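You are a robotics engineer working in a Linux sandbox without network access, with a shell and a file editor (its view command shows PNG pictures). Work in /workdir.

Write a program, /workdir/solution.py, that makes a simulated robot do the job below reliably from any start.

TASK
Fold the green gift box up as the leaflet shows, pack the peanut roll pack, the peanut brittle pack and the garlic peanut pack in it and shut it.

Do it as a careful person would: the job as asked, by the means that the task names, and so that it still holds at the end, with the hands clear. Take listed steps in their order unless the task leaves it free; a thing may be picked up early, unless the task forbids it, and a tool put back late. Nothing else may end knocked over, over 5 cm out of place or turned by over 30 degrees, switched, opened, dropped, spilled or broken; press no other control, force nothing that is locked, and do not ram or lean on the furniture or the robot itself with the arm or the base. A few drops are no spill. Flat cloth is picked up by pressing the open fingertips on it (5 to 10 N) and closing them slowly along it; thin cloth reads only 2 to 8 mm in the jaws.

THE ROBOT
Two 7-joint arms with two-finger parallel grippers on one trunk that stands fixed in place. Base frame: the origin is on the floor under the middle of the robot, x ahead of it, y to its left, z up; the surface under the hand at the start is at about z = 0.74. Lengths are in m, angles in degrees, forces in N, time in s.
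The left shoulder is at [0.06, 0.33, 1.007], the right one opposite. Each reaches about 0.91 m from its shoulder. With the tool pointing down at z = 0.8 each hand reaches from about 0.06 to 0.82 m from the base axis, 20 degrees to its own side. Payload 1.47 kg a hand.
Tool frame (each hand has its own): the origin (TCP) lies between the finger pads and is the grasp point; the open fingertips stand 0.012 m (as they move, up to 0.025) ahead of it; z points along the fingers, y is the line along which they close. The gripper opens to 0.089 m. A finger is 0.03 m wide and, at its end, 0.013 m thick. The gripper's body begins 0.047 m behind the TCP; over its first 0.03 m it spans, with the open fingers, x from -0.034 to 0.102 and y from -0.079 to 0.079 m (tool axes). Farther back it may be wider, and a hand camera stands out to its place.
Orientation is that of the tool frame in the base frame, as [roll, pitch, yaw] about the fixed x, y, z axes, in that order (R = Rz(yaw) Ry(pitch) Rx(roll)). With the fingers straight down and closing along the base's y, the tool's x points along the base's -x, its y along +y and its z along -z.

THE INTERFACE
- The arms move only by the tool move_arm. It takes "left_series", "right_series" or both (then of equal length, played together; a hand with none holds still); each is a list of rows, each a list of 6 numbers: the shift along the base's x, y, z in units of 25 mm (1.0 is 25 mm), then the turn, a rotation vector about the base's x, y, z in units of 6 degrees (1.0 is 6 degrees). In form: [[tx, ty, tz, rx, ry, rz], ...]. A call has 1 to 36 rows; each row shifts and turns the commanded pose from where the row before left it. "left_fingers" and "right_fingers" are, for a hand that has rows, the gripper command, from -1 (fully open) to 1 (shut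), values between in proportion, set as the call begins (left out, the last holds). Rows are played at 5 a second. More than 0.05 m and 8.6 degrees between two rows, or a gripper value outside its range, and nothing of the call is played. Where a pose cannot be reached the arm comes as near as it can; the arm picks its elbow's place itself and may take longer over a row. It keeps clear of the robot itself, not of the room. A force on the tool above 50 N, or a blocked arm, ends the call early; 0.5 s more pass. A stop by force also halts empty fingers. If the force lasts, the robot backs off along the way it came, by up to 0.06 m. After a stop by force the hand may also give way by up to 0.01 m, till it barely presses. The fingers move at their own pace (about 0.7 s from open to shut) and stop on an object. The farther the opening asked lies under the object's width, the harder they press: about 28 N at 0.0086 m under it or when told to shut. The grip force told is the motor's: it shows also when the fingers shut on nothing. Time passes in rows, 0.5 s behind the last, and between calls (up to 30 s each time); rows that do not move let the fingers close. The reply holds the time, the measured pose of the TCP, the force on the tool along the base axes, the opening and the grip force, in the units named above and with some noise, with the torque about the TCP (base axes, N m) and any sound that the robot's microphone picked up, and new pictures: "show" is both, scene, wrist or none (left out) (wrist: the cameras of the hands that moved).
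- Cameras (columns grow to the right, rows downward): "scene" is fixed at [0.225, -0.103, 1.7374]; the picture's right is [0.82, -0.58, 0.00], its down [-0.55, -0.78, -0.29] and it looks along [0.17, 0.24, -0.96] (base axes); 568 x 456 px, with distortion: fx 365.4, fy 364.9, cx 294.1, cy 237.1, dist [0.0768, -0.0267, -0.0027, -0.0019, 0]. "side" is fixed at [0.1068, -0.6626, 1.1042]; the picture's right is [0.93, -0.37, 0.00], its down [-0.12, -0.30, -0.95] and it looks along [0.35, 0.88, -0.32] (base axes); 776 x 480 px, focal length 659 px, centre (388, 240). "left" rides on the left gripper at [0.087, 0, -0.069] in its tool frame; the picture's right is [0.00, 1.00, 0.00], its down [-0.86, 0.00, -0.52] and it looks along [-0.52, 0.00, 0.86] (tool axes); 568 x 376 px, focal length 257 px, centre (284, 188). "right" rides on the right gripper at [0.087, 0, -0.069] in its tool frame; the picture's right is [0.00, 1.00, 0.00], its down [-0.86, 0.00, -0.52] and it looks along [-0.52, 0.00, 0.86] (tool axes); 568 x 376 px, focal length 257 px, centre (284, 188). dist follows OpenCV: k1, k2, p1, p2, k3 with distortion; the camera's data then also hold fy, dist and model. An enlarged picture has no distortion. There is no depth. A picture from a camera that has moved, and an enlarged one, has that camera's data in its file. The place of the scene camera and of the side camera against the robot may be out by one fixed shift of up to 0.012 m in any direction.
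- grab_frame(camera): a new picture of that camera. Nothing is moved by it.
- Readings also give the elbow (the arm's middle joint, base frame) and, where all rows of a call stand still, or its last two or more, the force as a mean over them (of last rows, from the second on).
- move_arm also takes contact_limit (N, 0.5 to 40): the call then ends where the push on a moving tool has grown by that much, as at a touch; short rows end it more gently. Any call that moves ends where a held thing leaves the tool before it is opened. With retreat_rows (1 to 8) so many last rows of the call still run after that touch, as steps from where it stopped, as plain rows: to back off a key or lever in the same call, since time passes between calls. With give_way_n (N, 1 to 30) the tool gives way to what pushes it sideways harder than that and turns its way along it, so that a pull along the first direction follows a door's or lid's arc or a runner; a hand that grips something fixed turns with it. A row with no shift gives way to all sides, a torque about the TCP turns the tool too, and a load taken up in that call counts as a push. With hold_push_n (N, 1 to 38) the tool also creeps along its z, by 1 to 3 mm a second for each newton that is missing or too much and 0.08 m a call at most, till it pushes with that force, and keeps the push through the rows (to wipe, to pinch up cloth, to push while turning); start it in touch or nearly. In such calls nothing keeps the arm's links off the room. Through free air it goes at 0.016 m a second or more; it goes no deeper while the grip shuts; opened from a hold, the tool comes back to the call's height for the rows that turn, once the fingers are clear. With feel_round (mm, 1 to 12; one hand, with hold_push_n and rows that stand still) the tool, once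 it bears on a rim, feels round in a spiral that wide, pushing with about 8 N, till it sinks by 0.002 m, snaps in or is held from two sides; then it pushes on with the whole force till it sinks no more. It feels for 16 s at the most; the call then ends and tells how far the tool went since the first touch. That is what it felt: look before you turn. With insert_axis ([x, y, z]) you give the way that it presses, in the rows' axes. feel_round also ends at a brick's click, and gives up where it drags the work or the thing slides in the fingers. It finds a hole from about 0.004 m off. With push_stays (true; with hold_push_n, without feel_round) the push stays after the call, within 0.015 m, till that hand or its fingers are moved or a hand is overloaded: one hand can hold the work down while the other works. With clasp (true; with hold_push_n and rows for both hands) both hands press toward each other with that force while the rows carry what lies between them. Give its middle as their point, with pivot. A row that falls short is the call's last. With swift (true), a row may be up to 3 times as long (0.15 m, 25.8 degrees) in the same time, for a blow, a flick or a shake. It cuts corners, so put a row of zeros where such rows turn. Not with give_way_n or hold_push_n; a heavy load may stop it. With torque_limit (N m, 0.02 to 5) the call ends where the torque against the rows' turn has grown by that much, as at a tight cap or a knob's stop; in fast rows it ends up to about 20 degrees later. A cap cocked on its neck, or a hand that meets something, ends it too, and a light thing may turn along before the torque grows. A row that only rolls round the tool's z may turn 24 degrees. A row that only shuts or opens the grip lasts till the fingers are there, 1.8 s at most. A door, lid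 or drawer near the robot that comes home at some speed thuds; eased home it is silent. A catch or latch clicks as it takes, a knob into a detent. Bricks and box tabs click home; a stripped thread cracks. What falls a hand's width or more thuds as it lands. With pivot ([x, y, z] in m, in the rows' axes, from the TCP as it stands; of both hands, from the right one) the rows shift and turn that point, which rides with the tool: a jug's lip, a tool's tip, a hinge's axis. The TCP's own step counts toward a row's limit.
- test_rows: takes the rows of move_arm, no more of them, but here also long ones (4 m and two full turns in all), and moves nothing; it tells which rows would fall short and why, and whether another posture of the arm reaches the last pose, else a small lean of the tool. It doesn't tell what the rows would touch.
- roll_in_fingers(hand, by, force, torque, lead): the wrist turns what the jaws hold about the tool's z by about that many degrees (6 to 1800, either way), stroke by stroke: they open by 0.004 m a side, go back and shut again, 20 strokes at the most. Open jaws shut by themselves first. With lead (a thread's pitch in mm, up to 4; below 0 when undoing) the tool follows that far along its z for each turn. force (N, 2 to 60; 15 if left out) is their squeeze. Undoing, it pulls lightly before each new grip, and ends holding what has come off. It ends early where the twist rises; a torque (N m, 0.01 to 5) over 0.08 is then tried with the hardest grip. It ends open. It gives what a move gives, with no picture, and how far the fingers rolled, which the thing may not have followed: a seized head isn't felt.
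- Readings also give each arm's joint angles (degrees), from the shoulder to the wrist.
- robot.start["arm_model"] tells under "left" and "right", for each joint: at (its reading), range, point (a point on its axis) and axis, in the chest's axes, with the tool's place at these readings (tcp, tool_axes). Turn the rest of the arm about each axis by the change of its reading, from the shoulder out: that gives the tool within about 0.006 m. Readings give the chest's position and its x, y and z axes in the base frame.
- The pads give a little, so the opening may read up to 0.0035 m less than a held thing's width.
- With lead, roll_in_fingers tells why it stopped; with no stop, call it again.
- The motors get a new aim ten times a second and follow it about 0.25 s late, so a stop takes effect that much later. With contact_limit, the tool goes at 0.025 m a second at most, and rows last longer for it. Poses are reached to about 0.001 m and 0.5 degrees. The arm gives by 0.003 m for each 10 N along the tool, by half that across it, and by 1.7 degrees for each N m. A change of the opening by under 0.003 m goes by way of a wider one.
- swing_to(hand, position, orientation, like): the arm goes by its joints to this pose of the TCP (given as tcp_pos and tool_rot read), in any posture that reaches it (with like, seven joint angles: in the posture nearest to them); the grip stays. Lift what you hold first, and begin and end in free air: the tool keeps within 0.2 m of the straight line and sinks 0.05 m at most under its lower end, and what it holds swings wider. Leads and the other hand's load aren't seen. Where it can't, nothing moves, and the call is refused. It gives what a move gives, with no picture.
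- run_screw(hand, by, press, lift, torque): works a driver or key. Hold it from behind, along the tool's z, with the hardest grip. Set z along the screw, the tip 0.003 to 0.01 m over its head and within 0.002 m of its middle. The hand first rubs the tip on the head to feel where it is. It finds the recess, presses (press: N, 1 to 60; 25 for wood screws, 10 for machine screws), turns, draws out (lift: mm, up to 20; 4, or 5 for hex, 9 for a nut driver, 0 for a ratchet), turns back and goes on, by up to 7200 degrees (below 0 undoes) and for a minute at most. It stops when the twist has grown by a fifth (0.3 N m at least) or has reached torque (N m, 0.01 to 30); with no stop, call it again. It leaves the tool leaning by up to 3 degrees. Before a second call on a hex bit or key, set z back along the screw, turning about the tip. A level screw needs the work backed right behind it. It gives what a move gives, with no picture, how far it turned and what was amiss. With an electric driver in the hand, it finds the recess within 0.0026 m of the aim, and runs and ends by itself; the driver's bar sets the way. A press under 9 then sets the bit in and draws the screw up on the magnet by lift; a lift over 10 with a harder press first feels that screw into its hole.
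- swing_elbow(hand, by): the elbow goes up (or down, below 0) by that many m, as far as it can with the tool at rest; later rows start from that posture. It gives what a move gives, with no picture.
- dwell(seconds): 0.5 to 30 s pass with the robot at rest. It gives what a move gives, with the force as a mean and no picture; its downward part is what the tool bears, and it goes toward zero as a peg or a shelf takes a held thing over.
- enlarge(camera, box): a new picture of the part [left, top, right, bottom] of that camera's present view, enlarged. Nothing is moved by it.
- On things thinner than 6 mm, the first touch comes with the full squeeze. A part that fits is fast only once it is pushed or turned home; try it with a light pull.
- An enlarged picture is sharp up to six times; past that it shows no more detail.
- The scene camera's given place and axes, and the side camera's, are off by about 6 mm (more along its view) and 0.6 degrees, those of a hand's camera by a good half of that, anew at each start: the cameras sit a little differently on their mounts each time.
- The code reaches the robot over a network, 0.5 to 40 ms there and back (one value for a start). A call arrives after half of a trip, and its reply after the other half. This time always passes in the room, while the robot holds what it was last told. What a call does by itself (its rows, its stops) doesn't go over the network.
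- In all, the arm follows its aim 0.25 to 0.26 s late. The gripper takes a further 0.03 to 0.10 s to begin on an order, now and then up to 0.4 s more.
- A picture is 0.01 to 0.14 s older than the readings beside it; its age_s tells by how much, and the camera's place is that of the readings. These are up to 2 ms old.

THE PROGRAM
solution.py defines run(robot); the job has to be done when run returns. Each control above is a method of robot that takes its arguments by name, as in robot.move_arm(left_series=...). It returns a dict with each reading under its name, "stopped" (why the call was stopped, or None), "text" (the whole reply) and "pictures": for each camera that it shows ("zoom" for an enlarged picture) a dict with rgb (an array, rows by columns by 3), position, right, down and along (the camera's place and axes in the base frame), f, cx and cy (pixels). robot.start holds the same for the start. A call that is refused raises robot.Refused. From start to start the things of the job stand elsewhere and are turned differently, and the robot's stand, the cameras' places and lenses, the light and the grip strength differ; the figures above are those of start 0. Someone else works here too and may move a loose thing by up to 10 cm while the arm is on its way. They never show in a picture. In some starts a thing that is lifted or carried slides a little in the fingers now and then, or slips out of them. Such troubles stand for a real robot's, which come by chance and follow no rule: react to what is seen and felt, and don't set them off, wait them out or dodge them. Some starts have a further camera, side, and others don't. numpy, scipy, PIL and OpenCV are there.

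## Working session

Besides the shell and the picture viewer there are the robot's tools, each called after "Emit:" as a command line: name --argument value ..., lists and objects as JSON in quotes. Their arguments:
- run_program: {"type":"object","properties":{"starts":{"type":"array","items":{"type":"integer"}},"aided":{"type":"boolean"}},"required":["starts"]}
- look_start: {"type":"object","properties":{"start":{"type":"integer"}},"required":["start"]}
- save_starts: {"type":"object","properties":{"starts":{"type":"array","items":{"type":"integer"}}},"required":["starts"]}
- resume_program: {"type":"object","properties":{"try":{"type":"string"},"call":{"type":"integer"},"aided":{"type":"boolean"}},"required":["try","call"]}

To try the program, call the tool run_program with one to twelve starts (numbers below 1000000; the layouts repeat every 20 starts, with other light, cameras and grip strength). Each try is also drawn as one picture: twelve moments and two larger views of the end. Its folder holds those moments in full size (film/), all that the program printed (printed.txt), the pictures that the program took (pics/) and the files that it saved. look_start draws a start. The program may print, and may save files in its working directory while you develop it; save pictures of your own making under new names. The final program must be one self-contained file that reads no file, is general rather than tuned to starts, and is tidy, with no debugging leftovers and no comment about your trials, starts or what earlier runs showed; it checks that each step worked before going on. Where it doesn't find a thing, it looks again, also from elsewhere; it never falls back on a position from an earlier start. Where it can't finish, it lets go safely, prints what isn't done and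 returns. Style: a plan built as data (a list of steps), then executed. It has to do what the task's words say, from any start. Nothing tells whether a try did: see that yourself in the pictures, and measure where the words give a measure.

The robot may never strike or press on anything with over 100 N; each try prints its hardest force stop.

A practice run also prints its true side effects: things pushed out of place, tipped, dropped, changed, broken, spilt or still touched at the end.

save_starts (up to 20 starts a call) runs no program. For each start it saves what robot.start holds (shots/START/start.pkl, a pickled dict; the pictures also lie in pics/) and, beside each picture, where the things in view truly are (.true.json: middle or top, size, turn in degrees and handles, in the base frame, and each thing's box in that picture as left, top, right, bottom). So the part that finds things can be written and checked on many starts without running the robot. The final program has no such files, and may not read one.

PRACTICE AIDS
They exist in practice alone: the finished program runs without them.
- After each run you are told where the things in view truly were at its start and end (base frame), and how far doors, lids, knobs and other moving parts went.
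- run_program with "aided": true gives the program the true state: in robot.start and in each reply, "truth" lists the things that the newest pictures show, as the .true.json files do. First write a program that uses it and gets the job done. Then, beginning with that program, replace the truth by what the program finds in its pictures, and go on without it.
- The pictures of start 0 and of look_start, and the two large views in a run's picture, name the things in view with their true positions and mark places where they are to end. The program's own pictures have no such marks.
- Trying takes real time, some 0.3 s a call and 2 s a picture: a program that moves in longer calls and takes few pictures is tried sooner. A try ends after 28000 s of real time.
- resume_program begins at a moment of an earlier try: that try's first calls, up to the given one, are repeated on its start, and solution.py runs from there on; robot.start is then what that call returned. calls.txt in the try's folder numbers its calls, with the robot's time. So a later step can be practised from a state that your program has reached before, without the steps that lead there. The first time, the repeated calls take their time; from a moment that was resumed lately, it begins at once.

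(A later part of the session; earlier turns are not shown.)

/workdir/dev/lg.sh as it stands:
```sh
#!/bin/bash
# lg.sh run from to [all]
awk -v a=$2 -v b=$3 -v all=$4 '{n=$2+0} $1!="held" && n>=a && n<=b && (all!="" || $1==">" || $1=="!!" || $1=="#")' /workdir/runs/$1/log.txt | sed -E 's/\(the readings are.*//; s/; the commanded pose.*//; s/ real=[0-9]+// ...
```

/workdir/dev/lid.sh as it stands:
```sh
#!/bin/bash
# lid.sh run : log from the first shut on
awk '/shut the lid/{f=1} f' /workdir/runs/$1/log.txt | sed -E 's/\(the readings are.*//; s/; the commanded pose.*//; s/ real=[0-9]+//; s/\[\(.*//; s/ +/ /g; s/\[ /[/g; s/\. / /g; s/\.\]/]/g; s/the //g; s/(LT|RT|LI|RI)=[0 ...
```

View /workdir/v/m.png

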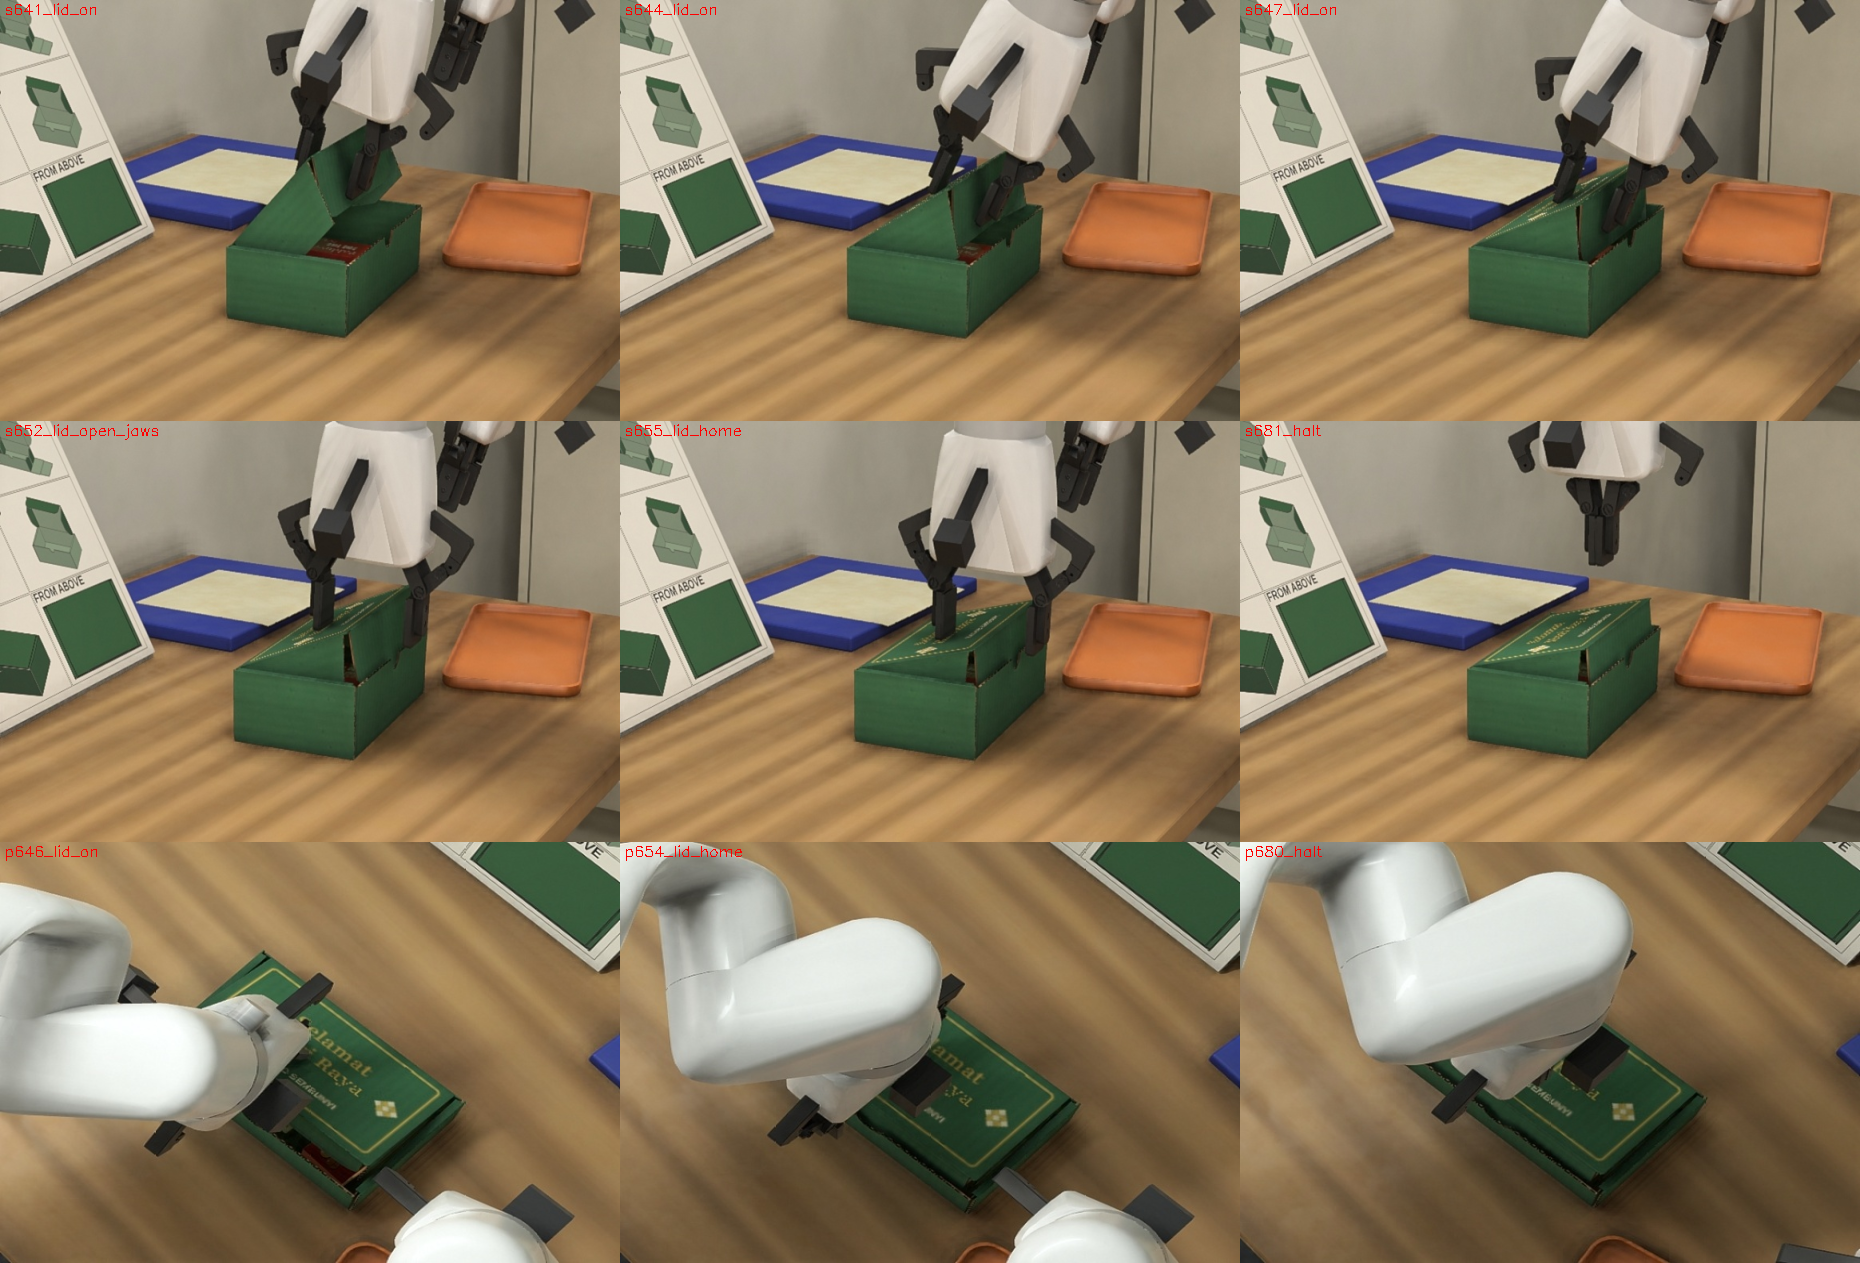

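```bash
cd /workdir; for s in 40 41 43 48 49 53 57 66; do echo "== $s"; grep -A14 -E "^# [0-9]+ (put|make room)" runs/068_start$s/log.txt | grep -E "^#|^ >|seated" | awk '/^#/{if($0~/fold/)exit; printf "\n%s %s %s:",$3,$4,$5; next} /seated/{printf " seat %s",$0; next} {i=index($0,"[("); m=index($0,"moved"); printf " %s %s",substr($0,m,18),substr($0,i)}' | sed -E 's/ +/ /g; s/seat \. [0-9]+ seated \[[^]]*\] (\[[^]]*\]) \[[^]]*\] (\[[^]]*\]) [0-9.]+ ([0-9.]+)/F\1 P\2 w\3/' ; echo; done
```

```text
== 40

put the roll: F[-1 0 1] P[-44 14 12] w39.7 moved [-0.8 2.4] [('r', [-42, 9, 12], 91, 0)]
put the brittle: F[0 0 0] P[44 11 11] w39.8 moved [-0.1 0.2] [('r', [-42, 9, 12], 91, 0), ('b', [44, 6, 12], 89, 0)]
make room between: moved [ 0.4 -0.2] [('r', [-53, 10, 12], 90, 0), ('b', [52, 7, 12], 90, 0)]
put the garlic: F[0 0 0] P[ 0 13 9] w39.8 moved [0.1 2.6] -0 [('r', [-60, 10, 12], 90, 0), ('b', [60, 7, 12], 89, 0), ('p', [-1, 11, 12], 90, 0)]
== 41

put the roll: F[0 0 1] P[-46 11 11] w38.7 moved [-0.3 2. ] [('r', [-46, 9, 12], 91, 0)]
put the brittle: F[0 1 0] P[43 11 12] w39.8 moved [ 0.1 -0.1] [('r', [-46, 9, 12], 91, 0), ('b', [42, 9, 12], 90, 0)]
make room between: moved [0.1 0. ] -0 [('r', [-52, 9, 12], 90, 0), ('b', [55, 9, 12], 90, 0)]
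put the garlic: moved [-0.8 0.3] [('r', [-51, 9, 12], 90, 0), ('b', [55, 9, 12], 90, 0)]
put the garlic: F[1 1 0] P[-2 14 10] w39.7 moved [0.7 3.4] 0 [('r', [-57, 9, 12], 90, 0), ('b', [54, 9, 12], 90, 0), ('p', [-2, 11, 12], 90, 0)]
== 43

put the roll: F[0 0 0] P[-44 10 10] w39.7 moved [0.5 0.8] -0 [('r', [-44, 10, 12], 90, 0)]
put the brittle: F[0 1 2] P[44 11 11] w39.5 moved [0. 0.2] -0 [('r', [-44, 10, 12], 90, 0), ('b', [43, 8, 12], 89, 0)]
make room between: moved [0. 0.2] -0 [('r', [-53, 9, 12], 89, 0), ('b', [52, 7, 12], 90, 0)]
put the garlic: F[1 0 0] P[ 0 11 8] w39.5 moved [-0.1 0.3] [('r', [-56, 8, 12], 91, 0), ('b', [58, 6, 12], 91, 0), ('p', [0, 10, 12], 90, 0)]
== 48

put the roll: F[-1 0 -1] P[-44 11 12] w39.4 moved [0. 0.2] -0 [('r', [-44, 9, 12], 91, 0)]
put the brittle: F[-1 0 0] P[46 13 14] w39.4 moved [0.3 1.6] 1 [('r', [-44, 9, 12], 91, 0), ('b', [45, 10, 12], 89, 0)]
make room between: moved [0.1 0.2] 0 [('r', [-53, 9, 12], 89, 0), ('b', [53, 9, 12], 90, 0)]
put the garlic: F[0 1 1] P[-1 12 7] w39.3 moved [-0.2 1.2] [('r', [-57, 10, 12], 90, 0), ('b', [54, 10, 12], 90, 0), ('p', [-1, 11, 12], 90, 0)]
== 49

put the roll: F[ 1 0 -1] P[-45 12 12] w39.7 moved [-0.2 1.1] [('r', [-45, 9, 12], 90, 0)]
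put the brittle: F[-1 0 0] P[43 11 14] w39.9 moved [0.3 1.8] 1 [('r', [-45, 9, 12], 91, 0), ('b', [44, 9, 12], 89, 0)]
make room between: moved [0.3 0. ] 0 [('r', [-54, 9, 12], 91, 0), ('b', [51, 9, 12], 90, 0)]
put the garlic: moved [-0.3 -0. ] [('r', [-54, 9, 12], 91, 0), ('b', [51, 9, 12], 90, 0)]
put the garlic: F[ 0 -1 0] P[ 0 11 13] w39.7 moved [-0. 2.5] [('r', [-59, 9, 12], 90, 0), ('b', [59, 8, 12], 90, 0), ('p', [0, 11, 12], 90, 0)]
== 53

put the roll: F[0 0 0] P[-43 10 12] w39.7 moved [ 0. -0.1] [('r', [-43, 7, 12], 91, 0)]
put the brittle: F[ 0 -1 -1] P[42 13 10] w39.5 moved [0.4 2.6] 1 [('r', [-42, 7, 12], 90, 0), ('b', [41, 9, 12], 88, 0)]
make room between: moved [ 0.1 -0.2] [('r', [-54, 6, 12], 89, 0), ('b', [51, 10, 12], 91, 0)]
put the garlic: F[ 0 -1 -1] P[-1 11 9] w39.3 moved [0.1 0.2] 0 [('r', [-58, 6, 12], 91, 0), ('b', [55, 9, 12], 90, 0), ('p', [-1, 10, 12], 90, 0)]
== 57

put the roll: F[0 0 0] P[-45 12 10] w39.2 moved [-0.2 0.7] [('r', [-43, 9, 12], 90, 0)]
put the brittle: F[ 1 -1 1] P[43 11 14] w39.0 moved [0.1 1.5] 1 [('r', [-43, 9, 12], 91, 0), ('b', [43, 9, 12], 89, 0)]
make room between: moved [ 0.2 -0.1] [('r', [-53, 9, 12], 90, 0), ('b', [52, 9, 12], 90, 0)]
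put the garlic: F[0 0 0] P[-2 11 8] w39.5 moved [-0.2 0. ] [('r', [-61, 9, 12], 90, 0), ('b', [59, 10, 12], 90, 0), ('p', [-1, 9, 12], 91, 0)]
== 66

put the roll: F[0 0 1] P[-43 12 12] w39.4 moved [-0.6 3.5] [('r', [-42, 9, 12], 92, 0)]
put the brittle: F[1 0 2] P[44 12 11] w39.6 moved [0. 0.9] 0 [('r', [-42, 9, 12], 92, 0), ('b', [43, 10, 12], 89, 0)]
make room between: moved [0.1 0.3] -0 [('r', [-52, 9, 12], 91, 0), ('b', [53, 9, 12], 91, 0)]
put the garlic: F[-1 0 0] P[ 1 11 8] w39.6 moved [0.2 1.8] 0 [('r', [-56, 9, 12], 89, 0), ('b', [58, 9, 12], 90, 0), ('p', [1, 10, 12], 90, 0)]
```

```bash
cd /workdir; cat dev/n/sight.py
```

```text
# ---------------------------------------------------------------- seeing

CAMERA_DOUBT = vec(0.003, 0.003, 0.007, 0.4, 0.4, 0.4)
LID = 3 + HINGES.index('lid')
CARD_COLOUR = vec(0.67, 1, 0.735)


def ramp(value, low, high):
    return np.clip((value - low) / (high - low), 0, 1)


def sample(image, pixels):
    flat = pixels.reshape(-1, 2)
    return ndimage.map_coordinates(image, [flat[:, 1], flat[:, 0]], order=1, mode='nearest').reshape(pixels.shape[:-1])


def fill(image, polygon):
    cv2.fillPoly(image, [np.round(16 * np.clip(polygon, -5e3, 5e3)).astype(np.int32)], 1, shift=4)


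class Camera:
    """How a hand's camera sits on its mount, as a shift and a turn, and the gains that take out its colour cast."""

    def __init__(self):
        self.error, self.gains = np.zeros(6), np.ones(3)

    def balance(self, views):
        card = np.median(np.concatenate([view.colours[view.green > 0.9] for view in views]), axis=0)
        self.gains = CARD_COLOUR * card[1] / card


class View:
    """A picture of a hand's camera."""

    def __init__(self, hand, picture, tool, opening, camera, leaflet):
        self.hand, self.error = hand, camera.error
        self.position, self.focal = np.array(picture['position']), picture['f']
        self.axes = np.array([picture['right'], picture['down'], picture['along']])
        self.middle = vec(picture['cx'], picture['cy']) - 0.5
        self.colours = cv2.GaussianBlur((picture['rgb'] * camera.gains).astype(np.float32), (0, 0), 0.7)
        red, green, blue = np.moveaxis(self.colours, 2, 0)
        total = red + green + blue + 10
        self.tint, self.brightness = green - red, total / 3
        self.chroma = np.log((self.colours[..., :2] + 4) / (self.colours[..., 1:] + 4))
        self.green = ramp(self.tint / total, 0.03, 0.08) * ramp((green - blue) / total, 0, 0.04)
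        self.clear = self._clear_of_fingers(tool, opening)
        self.prints = leaflet.prints_in(self) if leaflet else np.zeros_like(self.green)
        evidence = self.green * (1 - self.prints) - self.clear * (1 - self.green)
        self.evidence = cv2.resize(evidence, None, fx=0.5, fy=0.5, interpolation=cv2.INTER_AREA)

    def _clear_of_fingers(self, tool, opening):
        hidden = np.zeros(self.green.shape, np.uint8)
        for side in (-1, 1):
            finger = [(x, side * (opening / 2 + y), z) for x in (-0.018, 0.018) for y, z in (
                (-0.004, reach_of_tips(opening) + 0.003), (0.016, reach_of_tips(opening) + 0.003),
                (-0.004, -0.03), (0.018, -0.015), (0.04, -0.03))]
            fill(hidden, cv2.convexHull(self.pixels(tool[0] + np.array(finger) @ tool[1].T).astype(np.float32))[:, 0])
        hidden[[0, 1, -2, -1]] = hidden[:, [0, 1, -2, -1]] = 1
        return 1 - hidden

    def pixels(self, points, error=None):
        error = self.error if error is None else error
        seen = (points - self.position) @ (turn(error[3:]) @ self.axes).T + error[:3]
        return self.middle + self.focal * seen[..., :2] / np.maximum(seen[..., 2:], 0.01)

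    def on_plane(self, pixels, point, normal):
        """The points that the pixels show of a plane whose normal points to the camera's side."""
        axes = turn(self.error[3:]) @ self.axes
        origin = self.position - self.error[:3] @ axes
        rays = np.c_[(pixels - self.middle) / self.focal, np.ones(len(pixels))] @ axes
        return origin + rays * ((point - origin) @ normal / np.minimum(rays @ normal, -1e-3))[:, None]

    def on_level(self, pixels, height):
        return self.on_plane(pixels, vec(0, 0, TABLE + height), vec(0, 0, 1))

    def past_box(self, state):
        """The pixels that neither the box nor a finger hides."""
        return self.clear * (1 - cv2.dilate(self.silhouette(self.pixels(CORNERS.at(state)), 1), np.ones((9, 9))))

    def silhouette(self, corners, scale):
        image = np.zeros((int(self.green.shape[0] * scale), int(self.green.shape[1] * scale)), np.uint8)
        for polygon in np.split((corners + 0.5) * scale - 0.5, CORNERS.breaks):
            fill(image, polygon)
        return image

    def overlap(self, states):
        """For each state, the green pixels less the other ones that the box would cover."""
        return np.array([4 * cv2.sumElems(self.evidence * self.silhouette(corners, 0.5))[0]
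                         for corners in self.pixels(CORNERS.at(states))])

    def outline(self, state, reach):
        """The marks of the rim that lie on the silhouette, the way out at each, and where the green ends there."""
        pixels = self.pixels(RIM.at(state))
        ahead = self.pixels(RIM_AHEAD.at(state)) - pixels
        length = np.linalg.norm(ahead, axis=1, keepdims=True)
        out = ahead[:, ::-1] * (1, -1) / np.maximum(length, 1e-9)
        cover = self.silhouette(self.pixels(CORNERS.at(state)), 4)

        def across(image, steps, scale=1):
            return sample(image, (pixels[:, None] + np.asarray(steps)[:, None] * out[:, None] + 0.5) * scale - 0.5)

        out = out * np.where(across(cover, [2], 4) > 0, -1, 1)
        which = np.flatnonzero((across(cover, [0.5, 1.5, 3, 4.5], 4).max(axis=1) == 0) & (length[:, 0] > 0.1)
                               & (across(cover, [-1, -2.5], 4).min(axis=1) > 0)
                               & (across(self.clear, [-2, 3]).min(axis=1) > 0)
                               & (across(self.prints, [0, 3]).max(axis=1) < 0.5))
        pixels, out = pixels[which], out[which]
        steps = np.arange(-reach - 2, reach + 2.1, 0.5)
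        green = across(self.green, steps)
        drop = np.minimum(green[:, :-8], green[:, 2:-6]) - np.maximum(green[:, 7:-1], green[:, 8:])
        best = np.argmax(drop - 0.03 * np.abs(steps[4:-4]), axis=1)
        pixels = pixels + steps[4 + best][:, None] * out
        found = (drop[np.arange(len(best)), best] > 0.6) & (sample(self.prints, pixels) < 0.5)
        steps = np.arange(-2.5, 2.6, 0.5)
        slope = np.maximum(-np.diff(across(self.tint, steps), axis=1), 1e-6) ** 2
        pixels = pixels + (slope @ (steps[1:] - 0.25) / slope.sum(axis=1))[:, None] * out
        return which, out, pixels, found


class Leaflet:
    """Where the leaflet leans behind the box, and its green prints, which must not be taken for the box."""

    CELL, HALF_WIDTH, LEAN = 0.003, 0.42, 35

    def __init__(self, views, state):
        greens = [view.green * view.past_box(state) for view in views]
        cells = np.mgrid[:110, :280].transpose(1, 2, 0) * self.CELL - (0, self.HALF_WIDTH)

        def projected(place, step):
            foot, axes = self.plane(place)
            points = foot + cells[::step, ::step] @ axes[:2]
            return np.array([sample(green, view.pixels(points)) for view, green in zip(views, greens)])

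        def accord(place):
            seen = projected(place, 3)
            return (np.sum(seen.sum(axis=0) ** 2) - np.sum(seen ** 2)) / (seen.sum() + 50)

        x, yaw = max(((x, yaw) for x in np.arange(0.6, 0.9, 0.01) for yaw in range(-12, 13, 3)), key=accord)
        self.place = max(((x + dx, yaw + k) for dx in np.linspace(-0.006, 0.006, 5) for k in range(-2, 3)), key=accord)
        self.prints = cv2.dilate(ramp(projected(self.place, 1).max(axis=0), 0, 0.2), np.ones((5, 5)))

    def plane(self, place):
        """A point of the foot, and the directions up the sheet, along the foot and out of the sheet."""
        axes = np.array([(sin(self.LEAN), 0, cos(self.LEAN)), (0, 1, 0), (-cos(self.LEAN), 0, sin(self.LEAN))])
        return vec(place[0], 0.2, TABLE), axes @ about_z(place[1]).T

    def prints_in(self, view):
        foot, axes = self.plane(self.place)
        rows, columns = np.indices(view.green.shape).reshape(2, -1)
        cells = ((view.on_plane(np.c_[columns, rows], foot, axes[2]) - foot) @ axes[:2].T + (0, self.HALF_WIDTH))
        return ndimage.map_coordinates(self.prints, cells.T / self.CELL, order=1).reshape(view.green.shape)


def merit(views, states, expected, doubt):
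    strange = np.minimum(((states - expected) / doubt) ** 2, 9).sum(axis=1)
    return sum(view.overlap(states) for view in views) - 20 * strange


def rough_fit(views, state, expected, doubt):
    """Turns one hinge at a time, and shifts the box, so that its silhouettes cover the most green."""
    def varied(i, values):
        states = np.tile(state, (len(values), 1))
        states[:, i] = values
        return states[np.argmax(merit(views, states, expected, doubt))]

    for span in (1, 0.4):
        for i in (0, 1, 2, 0, 1):
            state = varied(i, state[i] + span * np.linspace(-1, 1, 11) * (15 if i == 2 else 0.025))
        for i in 3 + np.flatnonzero(doubt[3:] > 4):
            state = varied(i, np.r_[state[i], np.arange(-24, 145, 8)] if span == 1 else state[i] + np.arange(-16, 17, 4))
    return state


def fine_fit(views, state, expected, doubt, calibrate=False):
    """Draws the silhouettes onto the edges of the green; returns the state and the share of them that it explains.

    With `calibrate`, the errors of the cameras are fitted too.
    """
    size = len(state)
    errors = {view.hand: view.error for view in views} if calibrate else {}
    values = np.concatenate([state, *errors.values()])
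    expected = np.concatenate([expected, np.zeros(6 * len(errors))])
    doubt = np.concatenate([doubt, np.tile(CAMERA_DOUBT, len(errors))])
    nudge = np.r_[1e-4, 1e-4, np.full(size - 2, 0.05), np.tile(CAMERA_DOUBT / 20, len(errors))]
    for reach, spread in ((10, 5), (8, 3), (6, 2), (4, 1.2), (3, 0.8), (3, 0.8), (3, 0.8)):
        rows, gaps, marks = [], [], 0
        for view in views:
            which, out, edge, found = view.outline(values[:size], reach)
            marks += len(which)
            which, out, edge = which[found], out[found], edge[found]
            points = RIM.at(values[:size] + np.r_[np.zeros((1, size)), np.diag(nudge[:size])], which)
            offsets = np.sum((view.pixels(points) - edge) * out, axis=-1)
            row = np.zeros((len(which), len(values)))
            row[:, :size] = (offsets[1:] - offsets[0]).T
            for k, step in enumerate(np.diag(CAMERA_DOUBT / 20) if calibrate else []):
                column = size + 6 * list(errors).index(view.hand) + k
                row[:, column] = np.sum((view.pixels(points[0], view.error + step) - edge) * out, axis=1) - offsets[0]
            rows.append(row / nudge)
            gaps.append(offsets[0])
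        rows, gaps = np.concatenate(rows), np.concatenate(gaps)
        trust = 0.5 / (1 + (gaps / spread) ** 2) ** 2
        pull = 1 / (doubt ** 2 + (values - expected) ** 2 / 4)
        values = values - np.linalg.solve(rows.T @ (rows * trust[:, None]) + np.diag(pull),
                                          rows.T @ (trust * gaps) + pull * (values - expected))
        for error, fitted in zip(errors.values(), values[size:].reshape(-1, 6)):
            error[:] = fitted
    return values[:size], np.count_nonzero(np.abs(gaps) < 1.5) / max(marks, 60)


def likely_places(views, state):
    """Tries the box all over the table and returns the few places where it would cover the most green."""
    shape = INSIDE.at(np.r_[0, 0, 0, state[3:]])
    grid = np.array([(x, y, 0) for x in np.arange(0.24, 0.75, 0.015) for y in np.arange(-0.25, 0.55, 0.015)])
    places = []
    for yaw in range(-180, 180, 10):
        points = grid[:, None] + shape @ about_z(yaw).T
        greens = sum(sample(view.evidence, view.pixels(points) / 2).sum(axis=1) for view in views)
        places.append(np.r_[grid[np.argmax(greens), :2], yaw, state[3:]])
    scores = sum(view.overlap(np.array(places)) for view in views)
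    peaks = np.flatnonzero(scores == ndimage.maximum_filter1d(scores, 5, mode='wrap'))
    return [places[i] for i in sorted(peaks, key=lambda i: -scores[i])[:4]]


def best_fit(views, guesses, expected, doubt):
    """The best of the fits begun from each of the guesses, and the share of its outline that the pictures show."""
    fits = []
    for guess in guesses:
        rough = rough_fit(views, guess, guess, doubt)
        # A lid that has gone into the box has no outline to keep it from being drawn back to the guess.
        anchor = np.where((np.arange(len(guess)) == LID) & (rough > 60), np.minimum(rough, 94), guess)
        state, share = fine_fit(views, rough, anchor, doubt)
        fits.append((merit(views, state[None], expected, doubt)[0] * (1 + 0.1 * share), state, share))
    return max(fits, key=lambda fit: fit[0])[1:]


TRAY_FLOOR = 0.004
ON_EDGE = (PACK_SIZE[0], PACK_SIZE[2], PACK_SIZE[1])
CUBE = np.array([(x, y, z) for x in (-0.5, 0.5) for y in (-0.5, 0.5) for z in (0, 1)])
Pack = namedtuple('Pack', 'foot yaw size match')


def pack_colour(view, name):
    """The pixels in the colour of a pack: the roll is yellow, the brittle red and the garlic peanuts white."""
    hue, saturation, _ = np.moveaxis(cv2.cvtColor(view.colours, cv2.COLOR_RGB2HSV), 2, 0)
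    mask = {'roll': (hue > 36) & (hue < 66) & (saturation > 0.3),
            'brittle': (np.abs(wrap(hue + 4)) < 15) & (saturation > 0.4),
            'garlic': (saturation < 0.25) & (view.brightness > 80)}[name]
    mask = cv2.medianBlur((mask & (view.brightness > 30)).astype(np.uint8), 3)
    return cv2.morphologyEx(mask, cv2.MORPH_CLOSE, np.ones((5, 5)))


def shared_area(first, second):
    """The share of two convex outlines' joint area that lies in both."""
    common = cv2.intersectConvexConvex(first, second)[0]
    return common / (cv2.contourArea(first) + cv2.contourArea(second) - common)


def find_pack(view, name):
    """The patch of the pack's colour that has its shape best, lying flat or on its edge; None if there is none."""
    fits = []
    for patch in cv2.findContours(pack_colour(view, name), cv2.RETR_EXTERNAL, cv2.CHAIN_APPROX_SIMPLE)[0]:
        patch = cv2.convexHull(patch).astype(np.float32)
        middle, sides, angle = cv2.minAreaRect(1000 * view.on_level(patch[:, 0], 0.015)[:, :2].astype(np.float32))
        if not (28 < min(sides) < 85 and 70 < max(sides) < 135 and 200 < middle[0] < 850 and abs(middle[1]) < 550):
            continue
        # The sides of a pack may be too dark to show its colour.
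        for size, part, favour in ((PACK_SIZE, CUBE, 1), (PACK_SIZE, CUBE[1::2], 1), (ON_EDGE, CUBE, 0.85)):
            def misfit(place):
                corners = (part * size) @ about_z(place[2]).T + vec(*place[:2] / 1000, TABLE + TRAY_FLOOR)
                return -shared_area(cv2.convexHull(view.pixels(corners).astype(np.float32)), patch)

            start = vec(*middle, angle + 90 * (sides[1] > sides[0]))
            fit = optimize.minimize(misfit, start, method='Nelder-Mead', options={
                'initial_simplex': start + np.r_[np.zeros((1, 3)), 6 * np.eye(3)], 'xatol': 0.1, 'fatol': 0.001})
            fits.append(Pack(vec(*fit.x[:2] / 1000, TRAY_FLOOR), fit.x[2], size, -fit.fun * favour))
    return max((pack for pack in fits if pack.match > 0.72), key=lambda pack: pack.match, default=None)


def packs_inside(views, frame):
    """The names of the packs that the pictures show in the box."""
    def area(view, name):
        rows, columns = np.nonzero(cv2.morphologyEx(pack_colour(view, name), cv2.MORPH_OPEN, np.ones((5, 5))) & view.clear)
        points = (view.on_level(np.c_[columns, rows], 0.022) - vec(*frame[:2], 0)) @ about_z(frame[2])
        points = points[(np.abs(points[:, 0]) < 0.09) & (np.abs(points[:, 1]) < 0.055)]
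        return len(np.unique(np.round(points[:, :2] / 0.004), axis=0)) * 0.004 ** 2

    return {name for name in SEATS if max(area(view, name) for view in views) > 0.3 * PACK_SIZE[0] * PACK_SIZE[1]}


def free_table(views, state, before=None):
    """For each cell of the map, whether it is bare wood or lies under the box.

    A map from `before` changes only where two pictures agree.
    """
    cells = np.stack(np.meshgrid(*map(np.arange, MAP_SHAPE), indexing='ij'), axis=-1)
    points = np.concatenate([MAP_ORIGIN + MAP_CELL * cells, np.full((*MAP_SHAPE, 1), TABLE)], axis=-1)
    box = np.zeros(MAP_SHAPE, np.uint8)
    for polygon in np.split((CORNERS.at(state)[:, :2] - MAP_ORIGIN) / MAP_CELL, CORNERS.breaks):
        fill(box, polygon[:, ::-1])
    gap = MAP_CELL * ndimage.distance_transform_edt(1 - box)
    votes = np.zeros(MAP_SHAPE)
    for view in views:
        pixels = view.pixels(points)
        seen = sample(view.past_box(state), pixels) > 0
        chroma = np.stack([sample(view.chroma[..., k], pixels) for k in (0, 1)], axis=-1)
        beside = seen & (gap > 0.01) & (gap < 0.04)
        if np.count_nonzero(beside) > 200:
            wood = np.all(np.abs(chroma - np.median(chroma[beside], axis=0)) < (0.13, 0.17), axis=-1)
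            brightness = sample(view.brightness, pixels)
            lit = brightness > (0.55 if before is None else 0.2) * np.median(brightness[beside])
            votes += seen * np.where(wood & lit, 1, -0.8)
    if before is not None:
        taken = ndimage.binary_opening(votes < -1, np.ones((4, 4)))
        return before & ~taken | ndimage.binary_opening(votes > 1, np.ones((4, 4))) & (before.mean(axis=1) > 0.3)[:, None]
    free = ndimage.binary_opening((votes > 0) | (gap < np.where(votes < 0, 0.008, 0.025)), np.ones((3, 3)))
    free[:np.argmax(free[:, 110:220].mean(axis=1) > 0.6)] = False
    return free
```

```bash
cd /workdir; for s in 41 43 53 59 71 55; do echo "== $s"; dev/lid.sh 068_start$s | awk '/open lid again/{f=1} f' | grep -E "^#|^ >|thrown|!!|halt|lid on|lid home" | head -22 | cut -c1-130; done
```

```text
== 41
# 601 open lid again t=1222
  610 lid thrown back [1 -1 0] [26 134 141] 0.0 =  LW=85 B=90 L=-58 F=91 RW=89 T=49 (([0.3, 1 ]), 0)
 > 618 look q0.95 [485 119 -80] moved [-0.3 0.6] -0 F92 B91 L-23 T59 LW87 RW90 | E[-0.5 -0.4] 0 
# 618 fold tuck flap t=1258
 !! 629 left hand out of reach, approached as far as arm can: row 10 (row 10: joint 6 at its end (1 is at shoulder); short by 0.00
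 > 632 look q0.95 [485 119 -80] moved [0.2 -0.7] 0 F92 B89 L-22 T70 LW87 RW90 | E[-0.2 -0.1] 0 
# 632 shut lid t=1288
  645 lid on [0 0 0] [-19 -10 99] 40.4 =  LW=88 B=88 L=46 F=91 RW=89 T=118 (([0.3, 1.1]), 0)
  648 lid on [0 1 1] [-20 -20 81] 40.8 =  LW=88 B=88 L=63 F=91 RW=89 T=114 (([0.5, 2.1]), 1)
  651 lid on [1 1 0] [-19 -24 75] 40.8 =  LW=88 B=88 L=69 F=91 RW=89 T=108 (([0.3, 1.1]), 1)
  659 lid home [1 -1 3] [-21 -53 49] 73.7 =  LW=89 B=88 L=94 F=91 T=86 (([0.4, -4 ]), 1)
 > 669 look q0.92 [481 118 -79] moved [0.2 -4 ] 1 F92 B99 L96 T88 LW90 RW90 | E[-0.3 0.1] -0 
== 43
# 545 open lid again t=1101
  554 lid thrown back [1 0 -1] [25 134 141] 0.0 =  LW=92 B=91 L=-59 F=89 T=46 RW=92 (([-0.2, 0.2]), 0)
 > 563 look q0.87 [475 30 -84] moved [0.2 0.7] -0 F91 B89 L-20 T118 LW93 RW90 | E[0.4 0.4] -0 T=58 
# 563 shut lid t=1141
  576 lid on [1 0 0] [-21 -10 99] 40.3 =  LW=92 B=91 L=44 F=89 T=118 RW=92 (([0.1, 4.5]), 0)
  579 lid on [0 -1 2] [-20 -21 81] 40.3 =  LW=92 B=91 L=61 F=89 T=112 RW=92 (([0 , 3.5]), 0)
  582 lid on [0 0 1] [-20 -25 75] 40.6 =  LW=92 B=91 L=67 F=89 T=106 RW=92 (([0 , 3.5]), 0)
  590 lid home [0 -1 2] [-20 -53 49] 73.8 =  LW=92 B=91 L=91 F=89 T=88 (([0.4, -2.5]), 0)
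 > 601 look q0.95 [474 29 -84] moved [0.6 -1.9] 0 F90 B90 L90 T85 LW90 RW90 | E[0 -0.3] -0 T=88 
== 53
# 583 open lid again t=1199
  592 lid thrown back [1 -1 0] [24 135 139] 0.1 =  RW=88 B=91 L=-58 F=90 LW=89 T=43 (([-0.6, 0.6]), 0)
 > 600 look q0.92 [492 93 -85] moved [0.2 0.4] -0 F92 B92 L-23 T61 LW89 RW91 | E[0.8 -0.2] 0 RW=88 
# 600 fold tuck flap t=1237
 > 613 look q0.93 [493 93 -84] moved [-0.1 0.7] 0 F91 B91 L-22 T69 LW89 RW91 | E[0.7 -0.5] -0 RW=88 
# 613 shut lid t=1261
  626 lid on [0 1 0] [-20 -12 97] 41.0 =  RW=88 B=91 L=45 F=90 LW=89 T=119 (([0.4, 1.4]), 0)
  629 lid on [0 0 1] [-20 -21 80] 41.0 =  RW=88 B=91 L=61 F=90 LW=89 T=115 (([0.5, 2.4]), 0)
  632 lid on [0 0 1] [-19 -27 75] 41.0 =  RW=88 B=91 L=67 F=90 LW=89 T=110 (([1.3, 0.3]), 0)
  640 lid home [-1 -1 3] [-18 -54 49] 74.0 =  B=91 L=91 F=90 LW=89 T=88 (([0.7, -5.7]), 0)
 > 651 look q0.96 [487 91 -84] moved [2.1 -5.9] 1 F91 B90 L98 T82 LW89 RW91 | E[1.3 -0.2] 0 L=91 T=88 RW=88 
== 59
# 633 open lid again t=1264
  642 lid thrown back [1 0 0] [25 133 140] 0.0 =  B=91 LW=88 L=-59 F=88 T=48 RW=87 (([0.9, 0.3]), 0)
 > 650 look q0.95 [533 168 -84] moved [-0.1 0.3] -0 F89 B90 L-22 T59 LW90 RW87 | E[-1.1 -0 ] 0 
# 650 fold tuck flap t=1301
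 > 663 look q0.95 [533 173 -84] moved [-4.9 0.8] -0 F88 B91 L-23 T69 LW91 RW87 | E[-2 0.4] -0 
# 663 shut lid t=1323
  676 lid on [1 0 1] [-20 -11 100] 40.0 =  B=91 LW=88 L=42 F=88 T=121 RW=88 (([-1.9, 1 ]), 0)
  679 lid on [-1 0 1] [-19 -22 81] 40.3 =  B=91 LW=88 L=59 F=88 T=116 RW=88 (([-0.9, 0.9]), 0)
  682 lid on [0 -1 1] [-21 -27 75] 40.3 =  B=91 LW=88 L=66 F=88 T=110 RW=88 (([-2., 0]), 0)
  690 lid home [0 -1 2] [-20 -54 49] 73.9 =  B=91 LW=89 L=91 F=88 T=89 (([-2.5, -4.9]), 0)
 > 700 look q0.92 [528 176 -84] moved [-3.9 -5.2] -0 F90 B101 L102 T83 LW91 RW87 | E[-1.5 -0.3] -0 L=91 T=89 
== 71
# 567 open lid again t=1156
  576 lid thrown back [0 0 0] [24 148 140] 0.1 =  LW=87 L=-56 F=84 B=87 RW=88 T=33 (([0.5, 0.7]), 0)
 > 585 look q0.92 [448 5 -84] moved [-0 0.3] -0 F85 B85 L-16 T44 LW89 RW90 | E[-0.5 -0.4] -0 
# 585 fold tuck flap t=1195
 > 599 look q0.94 [447 7 -84] moved [-1.7 -0.8] 0 F85 B86 L-17 T70 LW89 RW91 | E[-0.1 -0.4] 0 RW=88 
# 599 shut lid t=1222
  612 lid on [-1 0 2] [-19 -8 99] 41.2 =  LW=88 L=48 F=84 B=87 RW=88 T=119 (([1.3, 2.3]), 0)
  615 lid on [-1 1 0] [-19 -18 81] 41.2 =  LW=88 L=64 F=84 B=87 RW=88 T=113 (([1.3, 2.3]), 0)
  618 lid on [0 0 1] [-19 -24 75] 41.2 =  LW=88 L=71 F=84 B=87 RW=88 T=105 (([2.3, 2.2]), 0)
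  626 lid home [-1 0 2] [-18 -50 49] 74.2 =  LW=89 L=95 F=84 B=87 T=84 (([0.6, -4.6]), 1)
 > 637 look q0.91 [442 5 -83] moved [1.1 -4.5] 1 F86 B97 L96 T88 LW90 RW90 | E[0.4 -0.8] -0 B=87 T=84 
== 55
```

```bash
cd /workdir; for r in runs/068_* runs/067_*; do echo "== $r"; awk '/shut the lid/{exit} {print}' $r/log.txt | grep -E "^#|!!" | awk '/^#/{s=$0; sub(/ t=.*/,"",s); next} !/heard|left the tool|contact|touch/{print s " ::" $0}' | cut -c1-210; done 2>&1 | head -120
```

```text
== runs/068_start40
# 80 raise the back wall ::   !! 97 right hand out of reach, approached as far as the arm can: row 3 (row 3: the arm is stretched; short by 0.009 m and 0.0 degrees)
# 102 crease the back wall ::   !! 113 right hand out of reach, approached as far as the arm can: row 3 (row 3: the arm is stretched; short by 0.017 m and 0.0 degrees)
# 457 fold the right lid wing ::   !! 459 right hand out of reach, approached as far as the arm can: row 5 (row 5: joint 3, 7 at its end (1 is at the shoulder); short by 0.014 m and 3.0 degrees)
# 457 fold the right lid wing ::   !! 460 right hand out of reach, approached as far as the arm can: row 1 (row 1: joint 3, 7 at its end (1 is at the shoulder); short by 0.025 m and 3.0 degrees)
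== runs/068_start41
# 516 fold the tuck flap ::   !! 527 left hand out of reach, approached as far as the arm can: row 10 (row 10: joint 6 at its end (1 is at the shoulder); short by 0.005 m and 2.0 degrees)
== runs/068_start43
== runs/068_start48
== runs/068_start49
# 14 move the box to a handy place for the long walls ::   !! 17 left hand out of reach, approached as far as the arm can: row 6 (row 6: the arm is stretched; short by 0.035 m and 0.0 degrees)
== runs/068_start53
== runs/068_start55
== runs/068_start57
# 15 move the box to a handy place for the long walls ::   !! 29 right hand out of reach, approached as far as the arm can: row 10 (row 10: the arm is stretched; short by 0.007 m and 0.0 degrees)
# 94 raise the back wall ::   !! 110 right hand out of reach, approached as far as the arm can: row 1 (row 1: the arm is stretched; short by 0.008 m and 0.0 degrees)
# 115 crease the back wall ::   !! 117 right hand out of reach, approached as far as the arm can: row 8 (row 8: the arm is stretched; short by 0.006 m and 0.0 degrees)
# 115 crease the back wall ::   !! 127 right hand out of reach, approached as far as the arm can: row 1 (row 1: the arm is stretched; short by 0.016 m and 0.0 degrees)
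== runs/068_start59
# 77 raise the back wall ::   !! 94 right hand out of reach, approached as far as the arm can: row 2 (row 2: the arm is stretched; short by 0.007 m and 0.0 degrees)
# 99 crease the back wall ::   !! 110 right hand out of reach, approached as far as the arm can: row 3 (row 3: the arm is stretched; short by 0.016 m and 0.0 degrees)
# 236 raise the right outer wall ::   !! 251 stopped in row 1 (left hand): the force on the tool passed its limit at 50 N (the readings are from after the stop); the commanded pose is now the measured one
== runs/068_start66
== runs/068_start71
== runs/068_start72
# 15 move the box to a handy place for the long walls ::   !! 25 stopped in row 3 (left hand): the force on the tool passed its limit at 50 N (the readings are from after the stop); the commanded pose is now th
# 39 move the box to a handy place for the long walls ::   !! 50 stopped in row 3 (left hand): the force on the tool passed its limit at 50 N (the readings are from after the stop); the commanded pose is now th
# 65 move the box to a handy place for the long walls ::   !! 66 left hand out of reach, approached as far as the arm can: row 4 (row 4: the arm would meet the other arm; short by 0.014 m and 1.0 degrees) | rig
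# 159 raise the back wall ::   !! 175 right hand out of reach, approached as far as the arm can: row 4 (row 4: the arm is stretched; short by 0.016 m and 0.0 degrees)
# 180 crease the back wall ::   !! 192 right hand out of reach, approached as far as the arm can: row 4 (row 4: the arm is stretched; short by 0.017 m and 0.0 degrees)
== runs/067_start40
# 15 move the box to a handy place for the long walls ::   !! 24 stopped in row 8 (left hand): the force on the tool passed its limit at 50 N (the readings are from after the stop); the commanded pose is now th
# 104 raise the back wall ::   !! 120 right hand out of reach, approached as far as the arm can: row 3 (row 3: the arm is stretched; short by 0.015 m and 0.0 degrees)
# 125 crease the back wall ::   !! 136 right hand out of reach, approached as far as the arm can: row 3 (row 3: the arm is stretched; short by 0.013 m and 0.0 degrees)
# 449 fold the right lid wing ::   !! 451 right hand out of reach, approached as far as the arm can: row 5 (row 5: joint 3, 7 at its end (1 is at the shoulder); short by 0.016 m and 3.0 degrees)
# 449 fold the right lid wing ::   !! 452 right hand out of reach, approached as far as the arm can: row 1 (row 1: joint 3, 7 at its end (1 is at the shoulder); short by 0.025 m and 3.0 degrees)
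== runs/067_start41
# 494 fold the tuck flap ::   !! 505 left hand out of reach, approached as far as the arm can: row 10 (row 10: joint 6 at its end (1 is at the shoulder); short by 0.005 m and 2.0 degrees)
== runs/067_start43
== runs/067_start48
== runs/067_start49
# 14 move the box to a handy place for the long walls ::   !! 17 left hand out of reach, approached as far as the arm can: row 6 (row 6: the arm is stretched; short by 0.035 m and 0.0 degrees)
== runs/067_start50
== runs/067_start53
== runs/067_start54
# 76 raise the back wall ::   !! 93 right hand out of reach, approached as far as the arm can: row 1 (row 1: the arm is stretched; short by 0.008 m and 0.0 degrees)
# 98 crease the back wall ::   !! 109 right hand out of reach, approached as far as the arm can: row 1 (row 1: the arm is stretched; short by 0.007 m and 0.0 degrees)
# 468 fold the tuck flap ::   !! 479 left hand out of reach, approached as far as the arm can: row 9 (row 9: joint 1, 6 at its end (1 is at the shoulder); short by 0.015 m and 6.0 degrees)
== runs/067_start55
# 237 raise the right outer wall ::   !! 247 stopped in row 1 (left hand): the force on the tool passed its limit at 50 N (the readings are from after the stop); the commanded pose is now the measured one
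== runs/067_start56
== runs/067_start57
# 15 move the box to a handy place for the long walls ::   !! 29 right hand out of reach, approached as far as the arm can: row 10 (row 10: the arm is stretched; short by 0.007 m and 0.0 degrees)
# 93 raise the back wall ::   !! 108 right hand out of reach, approached as far as the arm can: row 9 (row 9: the arm is stretched; short by 0.018 m and 0.0 degrees)
# 93 raise the back wall ::   !! 109 right hand out of reach, approached as far as the arm can: row 1 (row 1: the arm is stretched; short by 0.008 m and 0.0 degrees)
# 114 crease the back wall ::   !! 116 right hand out of reach, approached as far as the arm can: row 8 (row 8: the arm is stretched; short by 0.007 m and 0.0 degrees)
# 114 crease the back wall ::   !! 124 right hand out of reach, approached as far as the arm can: row 9 (row 9: the arm is stretched; short by 0.018 m and 0.0 degrees)
# 114 crease the back wall ::   !! 125 right hand out of reach, approached as far as the arm can: row 1 (row 1: the arm is stretched; short by 0.008 m and 0.0 degrees)
# 448 fold the right lid wing ::   !! 461 right hand out of reach, approached as far as the arm can: row 8 (row 8: joint 6 at its end (1 is at the shoulder); short by 0.018 m and 4.0 degrees)
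== runs/067_start59
# 78 raise the back wall ::   !! 95 right hand out of reach, approached as far as the arm can: row 2 (row 2: the arm is stretched; short by 0.017 m and 0.0 degrees)
# 100 crease the back wall ::   !! 111 right hand out of reach, approached as far as the arm can: row 2 (row 2: the arm is stretched; short by 0.016 m and 0.0 degrees)
# 233 raise the right outer wall ::   !! 243 stopped in row 1 (left hand): the force on the tool passed its limit at 50 N (the readings are from after the stop); the commanded pose is now the measured one
```

```bash
cd /workdir; ls runs/068_start59 | grep -vE "jpg|pk" ; cat runs/068_start59/printed.txt; grep -n "^2[45][0-9]" runs/068_start59/calls.txt | cut -c1-220 | head -14; dev/lg.sh 068_start59 230 275 all | cut -c1-220;  dev/lg.sh 068_start72 10 70 all | cut -c1-220
```

```text
calls.txt
film
film.png
log.txt
pics
printed.txt
solution.py
Trying to raise the right outer wall: stopped in row 1 (left hand): the force on the tool passed its limit at 50 N (the readings are from after the stop); the commanded pose is now the measured one.
Trying to shut the lid: cycle.
Trying to fold the tuck flap: a pose is out of reach.
Trying to fold the tuck flap: a pose is out of reach.
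Trying to shut the lid: the lid stops too high.
The box is folded, packed and shut.
END 700 t=1388 real=2498
240:240 548.5 s move_arm
241:241 549.9 s swing_elbow
242:242 551.0 s move_arm
243:243 553.0 s move_arm
244:244 554.4 s move_arm
245:245 555.8 s move_arm
246:246 556.7 s move_arm
247:247 557.6 s move_arm
248:248 558.5 s move_arm
249:249 562.6 s move_arm
250:250 564.3 s move_arm
251:251 565.5 s move_arm
252:252 565.5 s enlarge
253:253 565.5 s enlarge
 > 236 look q0.82 [477 323 -86] moved [-1.9 1 ] -0 F70 B64 T7 LFE76 LBE78 LO52 LI31 RBE74 RI40 | E[-0.3 -0.6] -0 
# 236 raise right outer wall t=535
 e 241 left [-64 21 56 139 -11 30 -87] [-84 49 76 135 -53 46 -57]
  248 handle [-1 -3 17] [1 0 1] [-15 2 3] [155 -19 29] 51.6 1.9
  249 stood [0 -4 21] [1 1 -6] [-14 3 5] [93 -18 90] 52.0 1.9
 !! 251 row 1 (left hand): force on tool passed its limit at 50 N 
  251 halt [1 -1 2] [0 0 0] [-14 2 4] [130 -20 78] 49.9 50.1 [-82 49 73 135 -54 45 -57] [17 63 64 70 -55 76 73]
 = 253 LBE=77 LO=51 B=62 LFE=75 F=69 RFE=87 RBE=73 RO=44 RI=28 (array([1.3, 0.5]), -1)
 > 270 look q0.82 [479 325 -87] moved [-1.3 2 ] -1 F70 B64 T7 LFE76 LBE78 LO50 LI31 RBE74 RO33 RI29 | E[-0.7 -0.7] -0 
# 270 raise right outer wall t=596
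 e 275 left [-63 22 55 139 -11 30 -88] [-84 49 75 135 -53 46 -58]
# 15 move box for long walls t=29
 e 20 left [-49 -11 21 161 4 29 -94] [-102 -42 81 157 58 49 -132]
 !! 25 row 3 (left hand): force on tool passed its limit at 50 N 
  25 halt [0 0 4] [0 -1 2] [35 283 1] [27 -124 1] 0.0 0.0 [-108 -23 91 158 46 30 -123] [11 60 50 80 -51 64 -45]
 = 27 (array([1.4, 2 ]), -1)
 > 39 look q1.00 [438 210 27] moved [-0.1 -0.2] -0 | E[-1.5 -0 ] 0 
# 39 move box for long walls t=75
 e 44 left [-43 -10 15 162 2 28 -92] [-102 -45 82 157 61 51 -134]
 !! 50 row 3 (left hand): force on tool passed its limit at 50 N 
  50 halt [0 1 1] [0 -1 2] [38 282 0] [23 -125 1] 0.0 0.0 [-110 -36 94 155 60 40 -133] [11 60 51 80 -51 64 -44]
 = 52 (array([0.6, 0.5]), -2)
 > 65 look q1.00 [440 210 28] moved [1.4 -1.4] 0 | E[-0.6 -0.1] -0 
# 65 move box for long walls t=124
 !! 66 left hand out of reach, approached as far as arm can: row 4 (row 4: arm would meet other arm; short by 0.014 m and 1.0 degrees) | right hand out of reach, approached as far as arm can
  66 halt [-1 -1 -1] [2 -2 -2] [49 40 273] [-66 -28 271] 0.2 0.1 [53 -16 -41 117 -7 77 66] [8 37 72 80 -38 85 -131]
 = 68 (array([0.6, 0.1]), 0)
```

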